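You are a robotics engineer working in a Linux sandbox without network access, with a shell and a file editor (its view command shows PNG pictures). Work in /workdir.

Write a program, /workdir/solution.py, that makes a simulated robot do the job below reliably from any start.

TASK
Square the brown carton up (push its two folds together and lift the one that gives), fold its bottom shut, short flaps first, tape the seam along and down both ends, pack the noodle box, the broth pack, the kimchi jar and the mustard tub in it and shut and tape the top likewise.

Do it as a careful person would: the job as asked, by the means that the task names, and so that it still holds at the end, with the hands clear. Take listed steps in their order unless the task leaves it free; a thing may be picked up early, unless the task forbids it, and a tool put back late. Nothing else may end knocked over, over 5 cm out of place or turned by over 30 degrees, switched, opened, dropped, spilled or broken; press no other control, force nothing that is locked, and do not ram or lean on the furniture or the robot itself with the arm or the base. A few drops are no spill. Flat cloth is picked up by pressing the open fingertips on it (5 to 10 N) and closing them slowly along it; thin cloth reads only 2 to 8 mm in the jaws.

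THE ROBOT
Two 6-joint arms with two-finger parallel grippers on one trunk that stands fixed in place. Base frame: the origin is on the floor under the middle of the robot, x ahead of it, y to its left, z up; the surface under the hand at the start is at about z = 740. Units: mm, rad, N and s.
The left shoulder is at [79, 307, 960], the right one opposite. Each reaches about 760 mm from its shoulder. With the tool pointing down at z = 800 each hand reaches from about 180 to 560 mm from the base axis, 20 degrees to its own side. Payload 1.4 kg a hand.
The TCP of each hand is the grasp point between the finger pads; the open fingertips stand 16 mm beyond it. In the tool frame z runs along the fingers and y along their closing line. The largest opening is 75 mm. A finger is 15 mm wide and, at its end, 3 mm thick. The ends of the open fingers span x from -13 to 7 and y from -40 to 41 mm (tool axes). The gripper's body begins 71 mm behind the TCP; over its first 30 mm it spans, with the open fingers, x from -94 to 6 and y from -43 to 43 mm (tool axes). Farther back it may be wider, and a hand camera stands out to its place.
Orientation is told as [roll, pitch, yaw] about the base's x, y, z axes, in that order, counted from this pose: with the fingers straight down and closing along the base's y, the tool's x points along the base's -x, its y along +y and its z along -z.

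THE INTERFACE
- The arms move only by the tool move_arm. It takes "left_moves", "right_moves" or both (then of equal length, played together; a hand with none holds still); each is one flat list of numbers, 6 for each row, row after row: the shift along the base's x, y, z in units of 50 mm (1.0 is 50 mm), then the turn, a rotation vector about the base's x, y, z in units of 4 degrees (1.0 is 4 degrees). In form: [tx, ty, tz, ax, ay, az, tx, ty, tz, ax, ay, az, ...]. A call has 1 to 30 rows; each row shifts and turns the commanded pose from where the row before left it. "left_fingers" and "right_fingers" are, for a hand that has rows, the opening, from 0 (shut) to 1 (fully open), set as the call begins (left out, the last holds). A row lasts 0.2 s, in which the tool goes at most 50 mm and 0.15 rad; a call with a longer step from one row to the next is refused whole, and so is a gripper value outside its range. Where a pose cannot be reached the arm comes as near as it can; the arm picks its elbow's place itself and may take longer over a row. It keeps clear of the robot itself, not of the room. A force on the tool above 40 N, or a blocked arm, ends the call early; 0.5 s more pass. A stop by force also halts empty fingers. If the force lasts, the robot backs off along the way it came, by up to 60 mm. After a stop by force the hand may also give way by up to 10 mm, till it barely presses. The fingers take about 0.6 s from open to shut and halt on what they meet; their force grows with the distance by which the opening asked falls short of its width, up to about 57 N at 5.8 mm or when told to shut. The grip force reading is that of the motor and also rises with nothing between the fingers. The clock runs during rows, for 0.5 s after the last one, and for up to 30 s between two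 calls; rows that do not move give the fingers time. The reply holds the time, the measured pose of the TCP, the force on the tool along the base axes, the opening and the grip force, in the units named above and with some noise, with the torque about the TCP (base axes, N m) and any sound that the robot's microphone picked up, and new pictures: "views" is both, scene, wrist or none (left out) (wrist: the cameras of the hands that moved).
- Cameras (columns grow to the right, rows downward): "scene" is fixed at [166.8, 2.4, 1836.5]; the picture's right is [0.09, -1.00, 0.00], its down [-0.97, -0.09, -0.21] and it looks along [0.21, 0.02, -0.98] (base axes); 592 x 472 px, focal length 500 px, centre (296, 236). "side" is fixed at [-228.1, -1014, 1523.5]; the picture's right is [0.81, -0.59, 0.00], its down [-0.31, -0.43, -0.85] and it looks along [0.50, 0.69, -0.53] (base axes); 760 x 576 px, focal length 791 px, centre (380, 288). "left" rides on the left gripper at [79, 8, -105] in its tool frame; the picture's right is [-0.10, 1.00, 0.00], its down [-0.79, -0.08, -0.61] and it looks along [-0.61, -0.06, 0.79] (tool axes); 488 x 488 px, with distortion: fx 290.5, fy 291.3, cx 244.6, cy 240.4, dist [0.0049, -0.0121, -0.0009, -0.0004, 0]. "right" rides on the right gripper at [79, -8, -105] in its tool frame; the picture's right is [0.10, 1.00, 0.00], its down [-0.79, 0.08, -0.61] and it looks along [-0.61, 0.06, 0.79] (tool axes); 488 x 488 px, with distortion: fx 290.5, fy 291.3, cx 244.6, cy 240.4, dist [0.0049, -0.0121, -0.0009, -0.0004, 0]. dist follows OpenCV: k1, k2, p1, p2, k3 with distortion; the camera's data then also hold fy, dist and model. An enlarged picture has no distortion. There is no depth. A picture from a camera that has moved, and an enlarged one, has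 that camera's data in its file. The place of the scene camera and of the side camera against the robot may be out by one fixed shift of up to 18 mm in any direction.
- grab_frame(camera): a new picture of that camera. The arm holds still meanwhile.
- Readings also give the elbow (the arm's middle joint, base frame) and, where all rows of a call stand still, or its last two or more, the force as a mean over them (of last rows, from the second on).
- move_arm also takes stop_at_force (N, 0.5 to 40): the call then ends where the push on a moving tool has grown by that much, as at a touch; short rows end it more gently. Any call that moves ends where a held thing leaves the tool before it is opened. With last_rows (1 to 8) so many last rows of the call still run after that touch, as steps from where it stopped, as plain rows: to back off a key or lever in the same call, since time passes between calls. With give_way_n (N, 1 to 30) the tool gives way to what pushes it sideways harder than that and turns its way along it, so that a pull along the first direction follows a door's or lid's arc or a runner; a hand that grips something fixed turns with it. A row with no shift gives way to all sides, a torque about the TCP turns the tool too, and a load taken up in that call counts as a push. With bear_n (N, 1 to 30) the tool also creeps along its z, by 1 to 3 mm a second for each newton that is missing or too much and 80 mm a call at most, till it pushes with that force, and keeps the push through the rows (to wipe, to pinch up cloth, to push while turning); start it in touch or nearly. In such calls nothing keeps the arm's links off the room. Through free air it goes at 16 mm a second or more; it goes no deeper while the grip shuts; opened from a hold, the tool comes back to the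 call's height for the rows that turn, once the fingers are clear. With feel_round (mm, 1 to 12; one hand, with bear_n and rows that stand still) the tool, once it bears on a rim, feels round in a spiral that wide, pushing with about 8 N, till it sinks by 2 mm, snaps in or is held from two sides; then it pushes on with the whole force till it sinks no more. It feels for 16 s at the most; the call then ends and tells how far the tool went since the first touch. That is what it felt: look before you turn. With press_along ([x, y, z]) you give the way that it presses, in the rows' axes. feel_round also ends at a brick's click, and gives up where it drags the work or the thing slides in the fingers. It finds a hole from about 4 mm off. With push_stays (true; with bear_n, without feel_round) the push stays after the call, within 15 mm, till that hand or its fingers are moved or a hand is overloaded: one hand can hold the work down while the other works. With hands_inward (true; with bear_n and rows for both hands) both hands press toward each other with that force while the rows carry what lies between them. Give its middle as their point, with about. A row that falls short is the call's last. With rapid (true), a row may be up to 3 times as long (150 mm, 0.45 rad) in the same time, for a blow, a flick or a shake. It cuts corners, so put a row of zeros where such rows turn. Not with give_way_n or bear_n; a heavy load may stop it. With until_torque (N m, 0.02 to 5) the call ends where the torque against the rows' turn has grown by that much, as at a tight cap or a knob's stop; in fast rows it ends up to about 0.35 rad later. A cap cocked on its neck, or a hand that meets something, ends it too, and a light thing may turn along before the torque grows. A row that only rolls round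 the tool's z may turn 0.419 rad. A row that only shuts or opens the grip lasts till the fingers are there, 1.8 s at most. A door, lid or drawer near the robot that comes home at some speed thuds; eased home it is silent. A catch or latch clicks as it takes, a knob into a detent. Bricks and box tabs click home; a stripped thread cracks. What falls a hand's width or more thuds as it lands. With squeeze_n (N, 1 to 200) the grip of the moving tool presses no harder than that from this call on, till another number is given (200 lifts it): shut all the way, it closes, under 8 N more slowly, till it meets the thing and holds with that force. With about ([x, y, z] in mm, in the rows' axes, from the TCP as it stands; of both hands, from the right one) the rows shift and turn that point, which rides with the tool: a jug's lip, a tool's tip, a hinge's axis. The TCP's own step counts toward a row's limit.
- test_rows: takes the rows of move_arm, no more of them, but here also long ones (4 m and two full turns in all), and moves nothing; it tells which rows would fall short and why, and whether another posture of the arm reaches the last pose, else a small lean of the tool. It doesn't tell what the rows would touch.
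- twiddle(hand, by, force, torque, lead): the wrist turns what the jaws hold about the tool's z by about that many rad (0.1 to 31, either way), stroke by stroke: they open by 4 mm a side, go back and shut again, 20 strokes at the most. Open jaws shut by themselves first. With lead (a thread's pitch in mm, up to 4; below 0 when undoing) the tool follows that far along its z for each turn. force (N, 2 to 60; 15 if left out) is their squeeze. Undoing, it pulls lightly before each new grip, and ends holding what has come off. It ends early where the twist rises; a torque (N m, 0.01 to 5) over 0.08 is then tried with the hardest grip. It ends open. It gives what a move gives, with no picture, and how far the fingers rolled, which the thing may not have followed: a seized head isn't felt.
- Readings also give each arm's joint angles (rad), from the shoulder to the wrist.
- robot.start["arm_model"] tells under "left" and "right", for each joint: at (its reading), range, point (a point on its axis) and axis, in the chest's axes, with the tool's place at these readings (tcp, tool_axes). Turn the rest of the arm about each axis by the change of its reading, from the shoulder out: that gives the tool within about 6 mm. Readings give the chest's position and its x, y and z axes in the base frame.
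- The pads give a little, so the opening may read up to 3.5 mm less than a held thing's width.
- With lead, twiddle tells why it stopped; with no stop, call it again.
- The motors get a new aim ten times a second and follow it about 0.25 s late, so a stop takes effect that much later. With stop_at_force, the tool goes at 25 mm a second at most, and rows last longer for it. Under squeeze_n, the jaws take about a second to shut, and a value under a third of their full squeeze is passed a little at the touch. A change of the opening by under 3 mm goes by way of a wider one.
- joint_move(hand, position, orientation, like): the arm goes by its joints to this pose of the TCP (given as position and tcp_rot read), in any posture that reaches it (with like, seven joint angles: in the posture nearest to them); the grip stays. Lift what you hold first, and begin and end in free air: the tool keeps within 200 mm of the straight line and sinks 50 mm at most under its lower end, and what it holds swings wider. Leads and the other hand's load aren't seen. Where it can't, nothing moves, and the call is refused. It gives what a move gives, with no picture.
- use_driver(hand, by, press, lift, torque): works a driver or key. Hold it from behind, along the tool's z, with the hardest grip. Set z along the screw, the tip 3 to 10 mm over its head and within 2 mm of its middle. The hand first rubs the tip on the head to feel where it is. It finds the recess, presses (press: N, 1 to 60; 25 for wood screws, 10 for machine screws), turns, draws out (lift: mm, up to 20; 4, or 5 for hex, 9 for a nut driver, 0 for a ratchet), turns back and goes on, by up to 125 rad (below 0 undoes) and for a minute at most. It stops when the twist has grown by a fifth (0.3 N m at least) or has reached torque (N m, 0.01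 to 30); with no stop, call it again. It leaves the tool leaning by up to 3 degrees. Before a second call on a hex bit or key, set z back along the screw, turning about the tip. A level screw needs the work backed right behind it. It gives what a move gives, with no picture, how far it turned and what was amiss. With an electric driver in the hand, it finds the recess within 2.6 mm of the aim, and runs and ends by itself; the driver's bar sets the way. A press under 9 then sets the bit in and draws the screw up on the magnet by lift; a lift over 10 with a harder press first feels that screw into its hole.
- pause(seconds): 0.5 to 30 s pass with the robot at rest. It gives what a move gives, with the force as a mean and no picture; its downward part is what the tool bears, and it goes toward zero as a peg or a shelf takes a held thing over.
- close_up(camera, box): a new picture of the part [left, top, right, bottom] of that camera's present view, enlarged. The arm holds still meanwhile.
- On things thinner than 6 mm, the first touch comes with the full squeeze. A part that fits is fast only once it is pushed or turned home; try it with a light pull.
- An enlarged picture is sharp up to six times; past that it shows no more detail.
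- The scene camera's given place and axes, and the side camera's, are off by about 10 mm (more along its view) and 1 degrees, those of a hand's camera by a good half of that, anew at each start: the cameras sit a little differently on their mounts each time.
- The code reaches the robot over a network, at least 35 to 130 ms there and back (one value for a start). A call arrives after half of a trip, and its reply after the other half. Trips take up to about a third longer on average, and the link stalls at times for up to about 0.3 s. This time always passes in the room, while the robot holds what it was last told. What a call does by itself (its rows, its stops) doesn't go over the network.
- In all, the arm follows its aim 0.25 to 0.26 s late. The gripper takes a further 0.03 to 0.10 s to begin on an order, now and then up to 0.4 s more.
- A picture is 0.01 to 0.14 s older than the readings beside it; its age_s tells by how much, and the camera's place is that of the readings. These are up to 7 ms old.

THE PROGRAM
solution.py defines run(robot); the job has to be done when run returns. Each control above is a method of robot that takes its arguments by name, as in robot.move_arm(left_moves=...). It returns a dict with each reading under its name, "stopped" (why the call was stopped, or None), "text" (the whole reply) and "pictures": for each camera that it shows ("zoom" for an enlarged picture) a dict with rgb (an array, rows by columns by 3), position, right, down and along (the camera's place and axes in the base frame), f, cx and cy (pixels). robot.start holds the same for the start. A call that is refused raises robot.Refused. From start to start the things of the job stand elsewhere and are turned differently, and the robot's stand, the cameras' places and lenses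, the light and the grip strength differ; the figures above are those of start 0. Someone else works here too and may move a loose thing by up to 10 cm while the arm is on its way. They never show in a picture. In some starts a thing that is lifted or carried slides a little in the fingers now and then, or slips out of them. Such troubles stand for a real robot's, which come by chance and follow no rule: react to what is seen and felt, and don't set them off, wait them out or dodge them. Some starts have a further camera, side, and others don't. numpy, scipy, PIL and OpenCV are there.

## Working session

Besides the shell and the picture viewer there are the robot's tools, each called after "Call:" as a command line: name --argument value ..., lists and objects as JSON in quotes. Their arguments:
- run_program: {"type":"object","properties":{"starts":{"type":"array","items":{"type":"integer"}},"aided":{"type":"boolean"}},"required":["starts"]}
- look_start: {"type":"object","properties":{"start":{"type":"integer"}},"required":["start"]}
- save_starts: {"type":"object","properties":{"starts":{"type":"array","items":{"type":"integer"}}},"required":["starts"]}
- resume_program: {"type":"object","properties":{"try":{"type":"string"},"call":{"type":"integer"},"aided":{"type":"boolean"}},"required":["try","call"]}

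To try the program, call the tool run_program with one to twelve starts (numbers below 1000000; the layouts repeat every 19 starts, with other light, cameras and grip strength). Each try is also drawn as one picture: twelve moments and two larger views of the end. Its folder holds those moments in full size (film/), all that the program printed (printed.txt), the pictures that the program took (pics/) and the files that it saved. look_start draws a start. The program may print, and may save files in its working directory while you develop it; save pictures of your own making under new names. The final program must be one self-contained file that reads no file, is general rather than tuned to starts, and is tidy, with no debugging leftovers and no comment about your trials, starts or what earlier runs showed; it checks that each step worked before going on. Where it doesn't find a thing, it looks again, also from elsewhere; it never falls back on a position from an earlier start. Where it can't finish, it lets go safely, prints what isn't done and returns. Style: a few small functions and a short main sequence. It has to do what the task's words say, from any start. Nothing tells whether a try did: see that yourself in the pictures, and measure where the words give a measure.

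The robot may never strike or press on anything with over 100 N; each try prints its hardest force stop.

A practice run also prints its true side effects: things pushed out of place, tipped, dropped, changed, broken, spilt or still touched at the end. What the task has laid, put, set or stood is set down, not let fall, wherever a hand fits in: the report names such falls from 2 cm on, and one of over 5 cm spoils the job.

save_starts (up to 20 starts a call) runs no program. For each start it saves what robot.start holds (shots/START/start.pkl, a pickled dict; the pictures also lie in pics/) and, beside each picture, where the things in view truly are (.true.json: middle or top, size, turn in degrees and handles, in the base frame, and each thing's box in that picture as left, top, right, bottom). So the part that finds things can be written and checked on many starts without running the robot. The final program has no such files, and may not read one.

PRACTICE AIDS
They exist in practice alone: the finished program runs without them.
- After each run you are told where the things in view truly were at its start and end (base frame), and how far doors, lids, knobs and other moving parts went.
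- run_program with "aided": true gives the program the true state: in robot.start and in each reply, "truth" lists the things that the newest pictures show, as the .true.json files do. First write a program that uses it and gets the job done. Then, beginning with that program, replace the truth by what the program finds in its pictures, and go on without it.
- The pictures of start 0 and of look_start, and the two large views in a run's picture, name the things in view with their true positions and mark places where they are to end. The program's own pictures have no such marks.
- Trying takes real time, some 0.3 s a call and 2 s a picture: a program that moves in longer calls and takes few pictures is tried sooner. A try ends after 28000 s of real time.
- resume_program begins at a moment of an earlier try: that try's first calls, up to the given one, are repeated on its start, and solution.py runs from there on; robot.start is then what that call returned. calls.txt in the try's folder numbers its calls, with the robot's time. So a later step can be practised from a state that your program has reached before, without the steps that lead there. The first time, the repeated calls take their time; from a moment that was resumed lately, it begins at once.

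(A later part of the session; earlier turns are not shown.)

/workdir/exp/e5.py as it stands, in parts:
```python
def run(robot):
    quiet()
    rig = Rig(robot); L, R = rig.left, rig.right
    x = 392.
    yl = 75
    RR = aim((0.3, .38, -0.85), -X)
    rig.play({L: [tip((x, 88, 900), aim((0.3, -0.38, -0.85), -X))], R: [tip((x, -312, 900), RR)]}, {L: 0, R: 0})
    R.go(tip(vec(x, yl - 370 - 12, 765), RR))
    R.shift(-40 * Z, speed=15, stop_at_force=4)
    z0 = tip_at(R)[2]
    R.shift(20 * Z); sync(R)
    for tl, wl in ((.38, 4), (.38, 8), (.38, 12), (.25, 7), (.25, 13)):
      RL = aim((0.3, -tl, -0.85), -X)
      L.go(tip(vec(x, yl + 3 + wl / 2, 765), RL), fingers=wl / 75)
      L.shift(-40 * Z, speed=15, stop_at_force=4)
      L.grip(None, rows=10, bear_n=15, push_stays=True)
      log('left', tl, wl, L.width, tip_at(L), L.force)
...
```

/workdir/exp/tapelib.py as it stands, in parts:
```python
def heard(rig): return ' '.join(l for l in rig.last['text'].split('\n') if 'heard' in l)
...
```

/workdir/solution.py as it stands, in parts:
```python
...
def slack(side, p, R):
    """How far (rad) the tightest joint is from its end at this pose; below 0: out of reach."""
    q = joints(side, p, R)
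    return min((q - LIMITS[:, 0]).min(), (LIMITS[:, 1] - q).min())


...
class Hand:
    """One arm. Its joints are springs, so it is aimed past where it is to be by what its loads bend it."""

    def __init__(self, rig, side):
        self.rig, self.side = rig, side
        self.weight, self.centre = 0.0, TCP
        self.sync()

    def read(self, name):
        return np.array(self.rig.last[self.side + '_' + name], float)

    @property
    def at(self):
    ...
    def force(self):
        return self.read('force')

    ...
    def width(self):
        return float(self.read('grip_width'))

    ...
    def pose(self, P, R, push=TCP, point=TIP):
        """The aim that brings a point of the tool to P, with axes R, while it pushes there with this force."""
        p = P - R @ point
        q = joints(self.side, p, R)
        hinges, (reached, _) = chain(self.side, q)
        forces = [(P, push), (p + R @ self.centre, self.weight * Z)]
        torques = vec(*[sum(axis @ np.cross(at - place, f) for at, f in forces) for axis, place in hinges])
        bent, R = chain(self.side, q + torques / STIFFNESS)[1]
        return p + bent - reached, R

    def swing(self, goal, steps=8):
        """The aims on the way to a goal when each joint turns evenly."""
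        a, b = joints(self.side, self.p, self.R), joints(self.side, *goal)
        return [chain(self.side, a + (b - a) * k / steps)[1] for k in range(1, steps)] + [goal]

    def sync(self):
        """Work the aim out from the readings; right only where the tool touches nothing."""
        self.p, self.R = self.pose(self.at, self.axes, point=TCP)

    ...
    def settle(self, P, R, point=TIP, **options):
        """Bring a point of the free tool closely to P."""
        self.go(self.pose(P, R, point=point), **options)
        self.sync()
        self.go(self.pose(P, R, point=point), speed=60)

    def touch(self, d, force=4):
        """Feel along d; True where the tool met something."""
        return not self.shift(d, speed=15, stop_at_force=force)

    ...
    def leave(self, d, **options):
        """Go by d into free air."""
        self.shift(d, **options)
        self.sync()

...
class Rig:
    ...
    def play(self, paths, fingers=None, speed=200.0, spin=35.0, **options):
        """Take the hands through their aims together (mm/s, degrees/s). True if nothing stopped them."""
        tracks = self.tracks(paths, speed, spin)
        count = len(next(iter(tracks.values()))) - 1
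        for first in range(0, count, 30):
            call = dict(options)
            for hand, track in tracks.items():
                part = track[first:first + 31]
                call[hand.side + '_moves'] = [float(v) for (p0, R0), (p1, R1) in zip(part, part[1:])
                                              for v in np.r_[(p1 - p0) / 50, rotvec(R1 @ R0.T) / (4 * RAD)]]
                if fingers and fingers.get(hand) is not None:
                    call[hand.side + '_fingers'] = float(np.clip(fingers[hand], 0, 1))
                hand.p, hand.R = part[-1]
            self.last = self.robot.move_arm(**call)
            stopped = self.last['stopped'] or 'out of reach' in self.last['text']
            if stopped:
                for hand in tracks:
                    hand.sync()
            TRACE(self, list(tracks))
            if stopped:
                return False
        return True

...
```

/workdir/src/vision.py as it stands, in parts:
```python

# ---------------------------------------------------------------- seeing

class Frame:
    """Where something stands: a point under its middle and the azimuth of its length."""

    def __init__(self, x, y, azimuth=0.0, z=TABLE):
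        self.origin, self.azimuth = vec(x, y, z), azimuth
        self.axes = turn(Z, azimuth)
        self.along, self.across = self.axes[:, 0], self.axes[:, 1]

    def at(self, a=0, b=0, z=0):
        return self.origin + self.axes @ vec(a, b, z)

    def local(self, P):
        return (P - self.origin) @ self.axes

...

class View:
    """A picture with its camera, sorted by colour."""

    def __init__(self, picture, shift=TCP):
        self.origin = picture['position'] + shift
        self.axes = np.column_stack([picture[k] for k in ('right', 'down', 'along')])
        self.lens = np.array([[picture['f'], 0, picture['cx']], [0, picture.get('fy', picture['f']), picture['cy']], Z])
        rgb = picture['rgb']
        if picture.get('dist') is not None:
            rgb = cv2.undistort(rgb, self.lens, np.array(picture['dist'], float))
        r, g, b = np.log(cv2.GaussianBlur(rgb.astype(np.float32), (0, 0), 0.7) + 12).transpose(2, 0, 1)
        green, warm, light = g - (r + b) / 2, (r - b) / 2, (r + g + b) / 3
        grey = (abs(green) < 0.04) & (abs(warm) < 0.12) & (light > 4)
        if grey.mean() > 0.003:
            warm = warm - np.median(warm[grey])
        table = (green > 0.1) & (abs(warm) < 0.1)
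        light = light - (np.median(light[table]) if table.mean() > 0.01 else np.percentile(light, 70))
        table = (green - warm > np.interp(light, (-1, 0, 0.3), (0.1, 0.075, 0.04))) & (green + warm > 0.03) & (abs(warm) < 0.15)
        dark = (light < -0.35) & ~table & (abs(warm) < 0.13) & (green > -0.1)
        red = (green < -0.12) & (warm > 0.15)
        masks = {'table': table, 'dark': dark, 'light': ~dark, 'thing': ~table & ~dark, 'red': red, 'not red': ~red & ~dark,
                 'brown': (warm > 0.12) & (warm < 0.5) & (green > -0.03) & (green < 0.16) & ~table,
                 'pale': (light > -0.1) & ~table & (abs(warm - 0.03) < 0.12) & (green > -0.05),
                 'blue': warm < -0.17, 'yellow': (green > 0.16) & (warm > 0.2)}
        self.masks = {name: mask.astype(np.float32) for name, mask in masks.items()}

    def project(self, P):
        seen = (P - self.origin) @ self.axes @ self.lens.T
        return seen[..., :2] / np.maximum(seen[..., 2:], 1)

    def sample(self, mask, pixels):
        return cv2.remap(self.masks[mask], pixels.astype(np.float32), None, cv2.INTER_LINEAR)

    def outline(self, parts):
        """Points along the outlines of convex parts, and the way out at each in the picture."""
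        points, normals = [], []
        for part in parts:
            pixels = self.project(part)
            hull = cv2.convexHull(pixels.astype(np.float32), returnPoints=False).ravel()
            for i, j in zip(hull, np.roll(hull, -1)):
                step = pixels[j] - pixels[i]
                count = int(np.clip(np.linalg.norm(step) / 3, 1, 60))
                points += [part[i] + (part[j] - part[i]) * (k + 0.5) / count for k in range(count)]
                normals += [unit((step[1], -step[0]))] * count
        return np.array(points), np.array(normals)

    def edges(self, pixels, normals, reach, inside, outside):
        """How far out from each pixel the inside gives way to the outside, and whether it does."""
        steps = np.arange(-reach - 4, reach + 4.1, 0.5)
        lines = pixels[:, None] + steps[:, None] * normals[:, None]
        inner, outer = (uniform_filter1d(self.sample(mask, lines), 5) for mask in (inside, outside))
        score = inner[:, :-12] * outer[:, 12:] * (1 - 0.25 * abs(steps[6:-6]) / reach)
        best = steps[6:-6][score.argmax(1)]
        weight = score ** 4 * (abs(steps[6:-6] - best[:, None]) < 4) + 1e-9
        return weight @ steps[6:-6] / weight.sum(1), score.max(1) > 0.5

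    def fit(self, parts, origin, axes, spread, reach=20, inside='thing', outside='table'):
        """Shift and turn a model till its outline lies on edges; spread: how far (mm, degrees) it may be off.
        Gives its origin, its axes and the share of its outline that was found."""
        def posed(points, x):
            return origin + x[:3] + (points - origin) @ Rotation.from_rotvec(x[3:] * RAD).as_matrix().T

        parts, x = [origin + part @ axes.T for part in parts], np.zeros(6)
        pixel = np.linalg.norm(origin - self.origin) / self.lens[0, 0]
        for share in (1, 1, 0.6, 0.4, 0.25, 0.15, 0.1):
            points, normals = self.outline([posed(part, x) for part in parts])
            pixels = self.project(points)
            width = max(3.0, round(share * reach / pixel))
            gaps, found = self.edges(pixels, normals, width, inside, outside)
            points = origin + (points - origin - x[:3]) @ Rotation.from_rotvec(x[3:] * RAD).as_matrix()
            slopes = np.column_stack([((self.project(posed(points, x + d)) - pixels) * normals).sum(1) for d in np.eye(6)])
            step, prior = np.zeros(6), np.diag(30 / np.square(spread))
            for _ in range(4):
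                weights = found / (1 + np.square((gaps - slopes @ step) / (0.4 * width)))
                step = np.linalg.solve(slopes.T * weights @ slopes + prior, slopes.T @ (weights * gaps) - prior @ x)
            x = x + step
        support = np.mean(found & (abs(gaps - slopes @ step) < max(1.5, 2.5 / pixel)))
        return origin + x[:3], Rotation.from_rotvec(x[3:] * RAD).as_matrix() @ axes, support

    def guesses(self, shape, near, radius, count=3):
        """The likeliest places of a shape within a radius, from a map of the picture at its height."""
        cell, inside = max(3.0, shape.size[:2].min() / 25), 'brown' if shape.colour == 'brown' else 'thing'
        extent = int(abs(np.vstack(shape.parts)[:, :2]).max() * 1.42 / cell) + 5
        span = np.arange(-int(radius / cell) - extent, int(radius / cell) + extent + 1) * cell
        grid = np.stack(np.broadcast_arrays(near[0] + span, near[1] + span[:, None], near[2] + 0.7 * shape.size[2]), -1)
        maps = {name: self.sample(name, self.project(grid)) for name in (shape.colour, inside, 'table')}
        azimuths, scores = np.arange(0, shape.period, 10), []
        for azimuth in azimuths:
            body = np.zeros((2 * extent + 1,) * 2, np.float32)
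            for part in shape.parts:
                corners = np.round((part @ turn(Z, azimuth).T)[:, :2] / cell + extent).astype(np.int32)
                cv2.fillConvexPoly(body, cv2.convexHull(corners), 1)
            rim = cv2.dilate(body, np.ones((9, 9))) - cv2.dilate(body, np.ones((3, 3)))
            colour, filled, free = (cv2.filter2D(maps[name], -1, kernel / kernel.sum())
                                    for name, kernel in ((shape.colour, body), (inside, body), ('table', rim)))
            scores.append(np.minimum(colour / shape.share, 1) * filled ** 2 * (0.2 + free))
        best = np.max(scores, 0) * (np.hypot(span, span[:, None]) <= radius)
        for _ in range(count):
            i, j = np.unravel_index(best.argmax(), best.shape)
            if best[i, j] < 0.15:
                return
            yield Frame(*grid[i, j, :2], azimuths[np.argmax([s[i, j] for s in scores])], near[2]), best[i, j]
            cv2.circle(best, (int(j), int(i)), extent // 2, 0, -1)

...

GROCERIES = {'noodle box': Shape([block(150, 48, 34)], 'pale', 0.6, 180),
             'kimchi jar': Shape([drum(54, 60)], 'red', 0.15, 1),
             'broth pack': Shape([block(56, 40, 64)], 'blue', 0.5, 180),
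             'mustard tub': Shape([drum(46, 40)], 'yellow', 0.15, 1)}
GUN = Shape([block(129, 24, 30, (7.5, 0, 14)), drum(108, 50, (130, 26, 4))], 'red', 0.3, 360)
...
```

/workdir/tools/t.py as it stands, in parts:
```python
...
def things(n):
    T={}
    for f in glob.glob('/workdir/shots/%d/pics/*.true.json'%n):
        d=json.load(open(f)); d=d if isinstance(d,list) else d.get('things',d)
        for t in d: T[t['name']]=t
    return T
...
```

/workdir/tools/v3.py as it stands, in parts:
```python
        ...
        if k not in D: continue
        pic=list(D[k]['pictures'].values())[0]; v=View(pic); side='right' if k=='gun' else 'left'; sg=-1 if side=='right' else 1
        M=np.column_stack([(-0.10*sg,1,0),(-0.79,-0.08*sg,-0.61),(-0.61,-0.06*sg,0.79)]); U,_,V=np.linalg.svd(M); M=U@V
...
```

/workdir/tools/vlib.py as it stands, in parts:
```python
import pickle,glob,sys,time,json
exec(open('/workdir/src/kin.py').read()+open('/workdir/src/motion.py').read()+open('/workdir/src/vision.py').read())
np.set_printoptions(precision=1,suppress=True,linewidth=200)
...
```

```bash
cd /workdir; mkdir -p old; cp src/*.py old/
cat > src/kin.py <<'E'
"""Square up, fold, tape, pack and shut a carton with two arms.

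Millimetres, newtons and degrees in the robot's base frame; joint angles are in radians.
"""
from itertools import product

import cv2
import numpy as np
from scipy.ndimage import uniform_filter1d
from scipy.spatial.transform import Rotation

TABLE = 740.0
X, Y, Z = np.eye(3)
ZERO = np.zeros(3)
DOWN = np.diag([-1.0, 1.0, -1.0])
RAD = np.pi / 180


class Failed(Exception):
    """A step of the job did not work."""


def check(condition, complaint):
    if not condition:
        raise Failed(complaint)


# ---------------------------------------------------------------- geometry

def vec(*a):
    return np.array(a, float)


def norm(v):
    return np.linalg.norm(v)


def unit(v):
    return np.asarray(v, float) / norm(v)


def sin(deg):
    return np.sin(deg * RAD)


def cos(deg):
    return np.cos(deg * RAD)


def azimuth_of(v):
    return np.arctan2(v[1], v[0]) / RAD


def turn(axis, deg):
    return cv2.Rodrigues(unit(axis) * deg * RAD)[0]


def rotvec(R):
    return Rotation.from_matrix(R).as_rotvec()


def aim(z, x):
    """Tool axes with the fingers along z and the camera's side toward x."""
    z = unit(z)
    x = unit(x - np.dot(x, z) * z)
    return np.column_stack([x, np.cross(z, x), z])


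def slant(toward, by, ahead=X, then=0):
    """Straight down, leaned toward one level direction and then about it toward another."""
    return sin(by) * toward + cos(by) * (sin(then) * ahead - cos(then) * Z)


def block(length, width, height, at=ZERO):
    return np.array(list(product((-length / 2, length / 2), (-width / 2, width / 2), (0, height)))) + at


def drum(width, height, at=ZERO):
    return np.array([(width / 2 * cos(a), width / 2 * sin(a), z) for a in range(0, 360, 15) for z in (0, height)]) + at


class Frame:
    """Where something stands: a point under its middle and the azimuth of its length."""

    def __init__(self, x, y, azimuth=0.0, z=TABLE):
        self.origin, self.azimuth = vec(x, y, z), azimuth
        self.axes = turn(Z, azimuth)
        self.along, self.across = self.axes[:, 0], self.axes[:, 1]

    def at(self, a=0, b=0, z=0):
        return self.origin + self.axes @ vec(a, b, z)

    def world(self, points):
        return self.origin + points @ self.axes.T

    def local(self, points):
        return (points - self.origin) @ self.axes

    def moved(self, a=0, b=0, z=0, by=0):
        x, y, z = self.at(a, b, z)
        return Frame(x, y, self.azimuth + by, z)

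    def facing(self, azimuth, period=180):
        """The same, counted the way round that is nearest to an azimuth."""
        return self.moved(by=period * round((azimuth - self.azimuth) / period))

    def toward(self, other, share):
        return self.moved(*share * self.local(other.origin), by=share * (other.azimuth - self.azimuth))

    def distance(self, other):
        return norm((other.origin - self.origin)[:2])


class Zone:
    """An upright block of space, with its corners rounded by a margin."""

    def __init__(self, frame, length, width, height=500, margin=0):
        self.frame, self.half, self.height, self.margin = frame, vec(length, width) / 2, height, margin

    def gap(self, points):
        local = self.frame.local(points)
        outside = np.c_[abs(local[:, :2]) - self.half, local[:, 2] - self.height]
        return max(np.linalg.norm(np.maximum(outside - (0, 0, 0), 0), axis=1).min() - self.margin, outside[:, 2].min())


# ---------------------------------------------------------------- the arms

SHOULDER = {'left': vec(60, 300, 960), 'right': vec(60, -300, 960)}
LINKS = [(Z, 20 * X), (Y, 264 * Z), (Y, 252.2 * Z), (Y, 73.9 * Z), (X, ZERO), (Z, vec(44, 0, 166.3))]
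LIMITS = np.array([[-2.5, 2.5], [-1.536, 2.06], [0.21, 2.814], [-1.296, 1.776], [-1.536, 1.536], [-2.06, 2.06]])
STIFFNESS = vec(400, 400, 400, 13, 10.5, 10) * 1000
TCP, TIP = ZERO, vec(-3, 0, 16)
OPENING = 75.0


def chain(side, q):
    """Axis and place of each joint, and the tool's pose, at these joint angles."""
    p, R, hinges = SHOULDER[side], np.eye(3), []
    for (axis, link), angle in zip(LINKS, q):
        hinges.append((R @ axis, p))
        R = R @ turn(axis, angle / RAD)
        p = p + R @ link
    return hinges, (p, R)


def joints(side, p, R):
    """The six joint angles for a tool pose, elbow up; the arm is stretched where the pose is too far."""
    upper, fore, wrist = (link[2] for _, link in LINKS[1:4])
    w = p - R @ LINKS[5][1] - SHOULDER[side]
    L = turn(Z, -azimuth_of(w)) @ R
    pitch = np.arctan2(L[0, 2], L[2, 2]) % (2 * np.pi)
    r = np.hypot(w[0], w[1]) - LINKS[0][1][0] - wrist * np.sin(pitch)
    h = w[2] - wrist * np.cos(pitch)
    bend = np.arccos(np.clip((r * r + h * h - upper ** 2 - fore ** 2) / (2 * upper * fore), -1, 1))
    lift = np.arctan2(r, h) - np.arctan2(fore * np.sin(bend), upper + fore * np.cos(bend))
    across = vec(np.cos(pitch), 0, -np.sin(pitch))
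    roll = np.arctan2(-across @ L[:, 1], across @ L[:, 0])
    return vec(azimuth_of(w) * RAD, lift, bend, pitch - lift - bend, -np.arcsin(L[1, 2]), roll)


def slack(side, p, R):
    """How far (rad) the tightest joint is from its end at this pose; below 0: out of reach."""
    q = joints(side, p, R)
    return min((q - LIMITS[:, 0]).min(), (LIMITS[:, 1] - q).min())


def nearest(side, p, R):
    """A pose, or where it is out of reach one near it that is not."""
    if slack(side, p, R) > 0.005:
        return p, R
    return chain(side, np.clip(joints(side, p, R), LIMITS[:, 0] + 0.005, LIMITS[:, 1] - 0.005))[1]
E
sed -i 's/outside - (0, 0, 0), 0)/outside, 0)/' src/kin.py
cat > src/motion.py <<'E'


class Hand:
    """One arm. Its joints are springs, so it is aimed past where it is to be by what its loads bend it.

    An aim is a pair of the TCP's position and axes; p and R are the last one given.
    """

    def __init__(self, rig, side):
        self.rig, self.side, self.sign = rig, side, 1 if side == 'left' else -1
        self.weight, self.centre, self.mount, self.holds = 0.0, TCP, ZERO, None
        self.rest = chain(side, vec(self.sign * 1.1, -0.25, 1.65, 1.35, 0, 0))[1]
        self.sync()

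    def read(self, name):
        return np.array(self.rig.last[self.side + '_' + name], float)

    @property
    def axes(self):
        return Rotation.from_euler('xyz', self.read('tcp_rot')).as_matrix() @ DOWN

    @property
    def width(self):
        return float(self.read('grip_width'))

    def where(self, point=TIP):
        return self.read('position') + self.axes @ point

    def outward(self, P):
        return unit((P - SHOULDER[self.side]) * (1, 1, 0))

    def reaches(self, P, R, point=TIP):
        return slack(self.side, P - R @ point, R) > 0.06

    def leaned(self, P, R, point=TIP):
        """Axes R, leaned outward as far as it takes to reach P with them."""
        choices = (turn(np.cross(self.outward(P), Z), lean) @ R for lean in range(0, 60, 3))
        return next((Q for Q in choices if self.reaches(P, Q, point)), R)

    def pose(self, P, R, push=ZERO, point=TIP):
        """The aim that brings a point of the tool to P, with axes R, while it pushes there with this force."""
        p = P - R @ point
        q = joints(self.side, p, R)
        hinges, (reached, _) = chain(self.side, q)
        forces = [(P, push), (p + R @ self.centre, self.weight * Z)]
        torques = vec(*[sum(axis @ np.cross(at - place, f) for at, f in forces) for axis, place in hinges])
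        bent, R = chain(self.side, q + torques / STIFFNESS)[1]
        return p + bent - reached, R

    def line(self, A, B, R, point=TIP):
        """The aims on the straight way from A to B."""
        return [self.pose(P, self.leaned(P, R, point), point=point) for P in np.linspace(A, B, 2 + int(norm(B - A) / 40))]

    def swing(self, goal, start=None):
        """The aims on the way to a goal when each joint turns evenly."""
        a, b = joints(self.side, *(start or (self.p, self.R))), joints(self.side, *goal)
        steps = 1 + int(abs(b - a).max() / 0.25)
        return [chain(self.side, a + (b - a) * k / steps)[1] for k in range(1, steps)] + [goal]

    def rise(self, height, point=TIP):
        """The aims straight up to a height."""
        here = self.where(point)
        return self.line(here, vec(*here[:2], height), self.axes, point)[1:] if here[2] < height - 5 else [(self.p, self.R)]

    def route(self, P, R, height, point=TIP):
        """The aims up to a height, across and down to P."""
        up, down = self.rise(height, point), self.line(vec(*P[:2], max(height, P[2])), P, R, point)
        return up + self.swing(down[0], up[-1]) + down[1:]

    def sync(self):
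        """Work the aim out from the readings; right only where the tool touches nothing."""
        self.p, self.R = self.pose(self.where(TCP), self.axes, point=TCP)

    def go(self, *aims, jaws=None, **options):
        return self.rig.play({self: list(aims)}, {self: jaws}, **options)

    def shift(self, d, **options):
        return self.go((self.p + d, self.R), **options)

    def leave(self, d, **options):
        """Go by d into free air."""
        self.shift(d, **options)
        self.sync()

    def settle(self, P, R, point=TIP):
        """Bring a point of the free tool closely to P."""
        self.go(self.pose(P, R, point=point), speed=80)
        self.sync()
        self.go(self.pose(P, R, point=point), speed=60)

    def touch(self, d, force=4):
        """Feel along d; True where the tool met something."""
        return not self.shift(d, speed=15, stop_at_force=force)

    def bear(self, P, R, push, point=TIP, tries=6):
        """From P on, go the way of a push until something takes it; gives where the point then is."""
        way = unit(push)
        for _ in range(tries):
            p, Q = self.pose(P, R, push, point)
            self.go((p, Q), speed=50)
            free, F = self.pose(P, R, point=point)
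            gone, give = (self.where(point) - P) @ way, (p + Q @ point - free - F @ point) @ way
            if gone < 0.35 * give:
                return self.where(point)
            P = P + gone * way
        raise Failed('the %s hand did not meet the carton' % self.side)

    def grip(self, jaws, rows=4, **options):
        self.go(*[(self.p, self.R)] * rows, jaws=jaws, **options)


class Rig:
    """Both arms, and what the robot has heard."""

    def __init__(self, robot):
        self.robot, self.last, self.heard = robot, robot.start, []
        self.hands = self.left, self.right = Hand(self, 'left'), Hand(self, 'right')

    def play(self, paths, jaws=None, speed=220.0, spin=38.0, **options):
        """Take the hands through their aims together (mm/s, degrees/s). False where a touch ended it."""
        tracks = self.tracks(paths, speed, spin)
        for first in range(0, len(next(iter(tracks.values()))) - 1, 30):
            call = dict(options)
            for hand, track in tracks.items():
                part = track[first:first + 31]
                call[hand.side + '_moves'] = [float(v) for (p0, R0), (p1, R1) in zip(part, part[1:])
                                              for v in np.r_[(p1 - p0) / 50, rotvec(R1 @ R0.T) / (4 * RAD)]]
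                if jaws and jaws.get(hand) is not None:
                    call[hand.side + '_fingers'] = min(jaws[hand] / OPENING, 1.0)
            self.last = self.robot.move_arm(**call)
            self.heard += ' '.join(line for line in self.last['text'].split('\n') if 'heard' in line).replace(',', ' ').split()
            if self.last['stopped'] or 'out of reach' in self.last['text']:
                for hand in tracks:
                    hand.sync()
                check('stop_at_force' in options, self.last['stopped'] or 'a pose was out of reach')
                return False
            for hand, track in tracks.items():
                hand.p, hand.R = track[first:first + 31][-1]
        return True

    @staticmethod
    def tracks(paths, speed, spin):
        """The aims of each hand, row by row."""
        tracks = {hand: [(hand.p, hand.R)] for hand in paths}
        for k in range(max(map(len, paths.values()))):
            legs = {hand: (tracks[hand][-1], nearest(hand.side, *path[min(k, len(path) - 1)])) for hand, path in paths.items()}
            seconds = max(max(norm(p1 - p0) / speed, norm(rotvec(R1 @ R0.T)) / (spin * RAD)) for (p0, R0), (p1, R1) in legs.values())
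            shares = np.linspace(0, 1, 1 + max(1, int(np.ceil(seconds / 0.2))))[1:]
            for hand, ((p0, R0), (p1, R1)) in legs.items():
                w = rotvec(R1 @ R0.T)
                tracks[hand] += [nearest(hand.side, p0 + (p1 - p0) * t, cv2.Rodrigues(w * t)[0] @ R0) for t in shares]
        return tracks

    def both(self, aim_of, *steps, **options):
        """Take both hands through the aims that a function gives for each hand and step."""
        self.play({hand: [aim_of(hand, *step) for step in steps] for hand in self.hands}, **options)

    def gather(self, aim_of, step, left, right):
        """Swing both hands to such an aim, with their jaws open this wide."""
        self.play({hand: hand.swing(aim_of(hand, *step)) for hand in self.hands}, {self.left: left, self.right: right})

    def park(self, *hands):
        """Swing hands, or else both, to their sides, out of the scene camera's view of the table."""
        away = {hand: hand.swing(hand.rest) for hand in hands or self.hands if norm(hand.p - hand.rest[0]) > 5}
        if away:
            self.play(away)

    def picture(self, camera):
        return self.robot.grab_frame(camera=camera)['pictures'][camera]
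E
python3 - <<'E'
s=open('/workdir/old/vision.py').read()
head='''

# ---------------------------------------------------------------- seeing

class Shape:
    """How a thing looks: its convex parts, the turn after which they look the same, its own colour and
    that colour's share of it, and the colours inside and outside its outline."""

    def __init__(self, parts, period, colour, share, inside='thing', outside='table'):
        self.parts, self.period, self.colour, self.share = parts, period, colour, share
        self.inside, self.outside = inside, outside
        self.size = np.ptp(np.vstack(parts), axis=0)


'''
body=s[s.index('class View:'):s.index('    def guesses(')]
body=body.replace('shift=TCP','shift=ZERO').replace("""        masks = {'table': table, 'dark': dark, 'light': ~dark, 'thing': ~table & ~dark, 'red': red, 'not red': ~red & ~dark,
                 'brown': (warm > 0.12) & (warm < 0.5) & (green > -0.03) & (green < 0.16) & ~table,
""","""        brown = (warm > 0.12) & (green > -0.06) & (green < 0.16) & ~table
        masks = {'table': table, 'dark': dark, 'light': ~dark, 'thing': ~table & ~dark,
                 'red': red, 'not red': ~red & ~dark, 'brown': brown, 'not brown': ~brown,
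""").replace("reach=20, inside='thing', outside='table'","reach, inside, outside").replace('np.linalg.norm','norm')
tail='''    def guesses(self, shape, near, radius):
        """The likeliest places of a shape within a radius, with their scores, from a map of the picture at its height."""
        cell = max(3.0, shape.size[:2].min() / 25)
        extent = int(np.linalg.norm(np.vstack(shape.parts)[:, :2], axis=1).max() / cell) + 6
        span = np.arange(-int(radius / cell) - extent, int(radius / cell) + extent + 1) * cell
        grid = np.stack(np.broadcast_arrays(near[0] + span, near[1] + span[:, None], TABLE + 0.7 * shape.size[2]), -1)
        maps = [self.sample(name, self.project(grid)) for name in (shape.colour, shape.inside, shape.outside)]
        azimuths, scores = np.arange(0, shape.period, 10), []
        for azimuth in azimuths:
            body = np.zeros((2 * extent + 1,) * 2, np.float32)
            for part in shape.parts:
                corners = np.round((part @ turn(Z, azimuth).T)[:, :2] / cell + extent).astype(np.int32)
                cv2.fillConvexPoly(body, cv2.convexHull(corners), 1)
            rim = cv2.dilate(body, np.ones((9, 9))) - cv2.dilate(body, np.ones((3, 3)))
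            colour, filled, free = (cv2.filter2D(m, -1, kernel / kernel.sum()) for m, kernel in zip(maps, (body, body, rim)))
            scores.append(np.minimum(colour / shape.share, 1) * filled ** 2 * (0.2 + free))
        best, guesses = np.max(scores, 0) * (np.hypot(span, span[:, None]) <= radius), []
        while best.max() > 0.15 and len(guesses) < 3:
            i, j = np.unravel_index(best.argmax(), best.shape)
            guesses.append((Frame(*grid[i, j, :2], azimuths[np.argmax([s[i, j] for s in scores])]), float(best[i, j])))
            cv2.circle(best, (int(j), int(i)), extent // 2, 0, -1)
        return guesses

    def match(self, shape, guess, depth, tilt):
        """The place near a guess where a shape fits, and the share of its outline found there."""
        spread, top = vec(30, 30, depth, tilt, tilt, 15), shape.size[2]
        origin, axes, support = self.fit(shape.parts, guess.origin, guess.axes, spread, 12 + top / 8, shape.inside, shape.outside)
        x, y, z = origin + top * (axes[:, 2] - Z)
        return Frame(x, y, azimuth_of(axes[:, 0]), z), support

    def find(self, shape, near, radius, depth=1, tilt=0.01):
        """Where a shape stands, or None; depth and tilt: how far the table may seem out of place."""
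        guesses = self.guesses(shape, near.origin, radius)
        guesses += [(guess.moved(by=near.azimuth - guess.azimuth), score) for guess, score in guesses[:1] if shape.period > 1]
        matches = [(*self.match(shape, guess, depth, tilt), score) for guess, score in guesses]
        frame, support, _ = max(matches, key=lambda m: m[1] * m[2], default=(None, 0, 0))
        return frame.facing(near.azimuth, shape.period) if support > 0.3 else None
'''
open('/workdir/src/vision.py','w').write(head+body+tail)
E
cat > src/scene.py <<'E'


LONG, SHORT, WALL, FLAP, CARD = 220.0, 150.0, 112.0, 75.0, 3.5
OUTER_LONG, OUTER_SHORT = LONG + 2 * CARD, SHORT + 2 * CARD
UPRIGHT, UPTURNED = WALL + CARD, WALL + FLAP


def carton(length, width, height, *more):
    return Shape([block(length, width, height), *more], 180, 'brown', 0.8, 'brown', 'not brown')


def folded(height, deg):
    """A carton with its short flaps in and its long ones bent in by an angle."""
    return carton(OUTER_LONG, OUTER_SHORT, height, *[
        np.array([(a, side * (OUTER_SHORT / 2 - r * sin(deg)), height + r * cos(deg))
                  for a in (-OUTER_LONG / 2, OUTER_LONG / 2) for r in (0, FLAP)]) for side in (-1, 1)])


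def finger(side, width):
    """The end of a finger, in the tool's frame."""
    ends = ((5, 17, 2.5), (-7, 17, 2.5), (5, -10, 7.5), (-31, -10, 7.5), (5, -24, 12.5), (-44, -24, 12.5))
    return np.array([(x, side * (width / 2 + y), z) for x, z, thick in ends for y in (0, thick)])


FLAT = carton(365, 261, 9)
TUBE = carton(OUTER_LONG, WALL + 2 * FLAP, OUTER_SHORT)
GROCERIES = {'noodle box': Shape([block(150, 48, 34)], 180, 'pale', 0.6),
             'broth pack': Shape([block(56, 40, 64)], 180, 'blue', 0.5),
             'kimchi jar': Shape([drum(54, 60)], 1, 'red', 0.15),
             'mustard tub': Shape([drum(46, 40)], 1, 'yellow', 0.15)}
GUN = Shape([block(129, 21, 26, vec(7.5, 0, 16)), drum(72, 1, vec(130, 26, 54))], 360, 'red', 0.7, 'red', 'not red')
PLATFORM = Zone(Frame(10, 0), 300, 860, 120)
MAP = np.stack(np.broadcast_arrays(np.arange(0, 900, 5.0)[:, None], np.arange(-750, 650, 5.0), TABLE), -1)


class Scene:
    """What the cameras have shown: the groceries still on the table, the carton, and where there is bare table."""

    def __init__(self, rig):
        self.rig, self.shift, self.view = rig, ZERO, None
        self.things = dict.fromkeys(GROCERIES)
        self.carton, self.shape = Frame(400, -200, 90), FLAT
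        self.bare = np.zeros(MAP.shape[:2], bool)
        self.leaflet = self.edge = self.station = None

    def look(self):
        """A new picture from the scene camera, with the arms out of the way."""
        self.rig.park()
        self.view = View(self.rig.picture('scene'), self.shift)

    def close_view(self, hand):
        """A picture from a hand's camera, which is placed by where it shows the open fingers."""
        view, p = View(self.rig.picture(hand.side)), hand.where(TCP)
        fingers = [finger(side, hand.width) for side in (-1, 1)]
        seen, _, support = view.fit(fingers, p - hand.axes @ hand.mount, hand.axes, vec(12, 12, 12, 0.01, 0.01, 0.01), 14, 'dark', 'light')
        if support > 0.55:
            hand.mount = (p - seen) @ hand.axes
        view.origin = view.origin + hand.axes @ hand.mount
        return view

    def search(self, hand, shape, places):
        """Look for a thing from above each of these places with a hand's camera."""
        for place in places:
            out = hand.outward(place.origin)
            P = SHOULDER[hand.side] + out * min((place.origin - SHOULDER[hand.side]) @ out - 40, 380)
            hand.go(*hand.route(P, aim(place.origin - P, -out), P[2]), jaws=OPENING)
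            found = self.close_view(hand).find(shape, place, 200, 25, 3)
            if found:
                return Frame(*found.origin[:2], found.azimuth)
        return None

    def find_carton(self, shape, near):
        """Look for the carton in the shape that it should have by now."""
        for _ in range(2):
            self.look()
            found, support = self.view.match(shape, near, 1, 0.01)
            if support < 0.6:
                found = self.view.find(shape, near, 160)
                found, support = self.view.match(shape, found or near, 1, 0.01)
            if support > 0.5:
                self.carton, self.shape = Frame(*found.origin[:2], found.azimuth), shape
                self.find_groceries()
                return self.carton
        raise Failed('the carton is not in the shape it should have')

    def find_groceries(self):
        """Note where the scene picture shows groceries and bare table; a hidden thing keeps its last place."""
        self.bare |= self.view.sample('table', self.view.project(MAP)) > 0.5
        for name, last in self.things.items():
            found = self.view.find(GROCERIES[name], last or Frame(430, 130), 150 if last else 330)
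            if found and (name != 'noodle box' or self.leaflet.local(found.origin)[0] < 60):
                self.things[name] = Frame(*found.origin[:2], found.azimuth)

    def on_table(self, points):
        cells = np.round((points - MAP[0, 0])[:, :2] / 5).astype(int)
        return self.bare[tuple(np.clip(cells, 0, np.array(self.bare.shape) - 1).T)].mean() > 0.97

    def place_camera(self):
        """Correct the scene camera's height by the flat carton's size, and its place by where it shows the fingertips."""
        self.look()
        flat = self.view.find(FLAT, self.carton, 300, depth=40)
        check(flat, 'the flat carton is not in sight')
        self.shift = self.shift + (TABLE - flat.origin[2]) * Z

        def profile(hand, height):
            P = vec(max(flat.origin[0], 380), flat.origin[1] + 25 + 75 * hand.sign, height)
            out = hand.outward(P)
            return hand.pose(P, aim(slant(out, 68), hand.sign * np.cross(Z, out)))

        self.rig.gather(profile, [940], 0, 0)
        self.rig.both(profile, [860])
        view, tips = View(self.rig.picture('scene'), self.shift), [np.vstack([finger(-1, 0), finger(1, 0)])]
        poses = [(hand.where(TCP), hand.axes) for hand in self.rig.hands]
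        self.rig.both(profile, [940])
        outlines = [view.outline([p + tips[0] @ R.T]) for p, R in poses]
        points, normals = (np.vstack(each) for each in zip(*outlines))

        def contrast(offset):
            pixels = view.project(points + offset)[:, None]
            return np.mean(view.sample('dark', pixels - 2 * normals[:, None]) * view.sample('light', pixels + 2 * normals[:, None]))

        rough = max((vec(x, y, 0) for x, y in product(range(-54, 55, 3), repeat=2)), key=contrast)
        fits = [view.fit(tips, p + rough, R, vec(15, 15, 0.01, 0.01, 0.01, 3), 12, 'dark', 'light') for p, R in poses]
        errors = [seen - p for (seen, _, support), (p, _) in zip(fits, poses) if support > 0.35]
        check(errors, 'the fingertips are not in sight')
        self.shift = self.shift - np.mean(errors, 0)

    def find_limits(self):
        """Find the foot of the leaflet behind the flat carton, and the table's near edge."""
        x, y, _ = self.carton.origin
        pixels, xs, ys = self.view.project(MAP), MAP[:, 0, 0], MAP[0, :, 1]
        table = self.view.sample('table', pixels)
        ended = (uniform_filter1d(table + self.view.sample('brown', pixels), 3, axis=0) < 0.3) & (xs > x + 100)[:, None]
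        right, left = (np.median(xs[ended.argmax(0)][abs(ys - y - side) < 60]) - 5 for side in (-100, 50))
        self.leaflet = Frame((left + right) / 2, y - 25, np.clip(azimuth_of((150, right - left)), -9, 9))
        beside = (table > 0.5) & (abs(ys - y) < 400)
        self.edge = self.leaflet.moved(np.percentile(self.leaflet.local(MAP[beside])[:, 0], 0.5))
E
```

```text
(no output)
```

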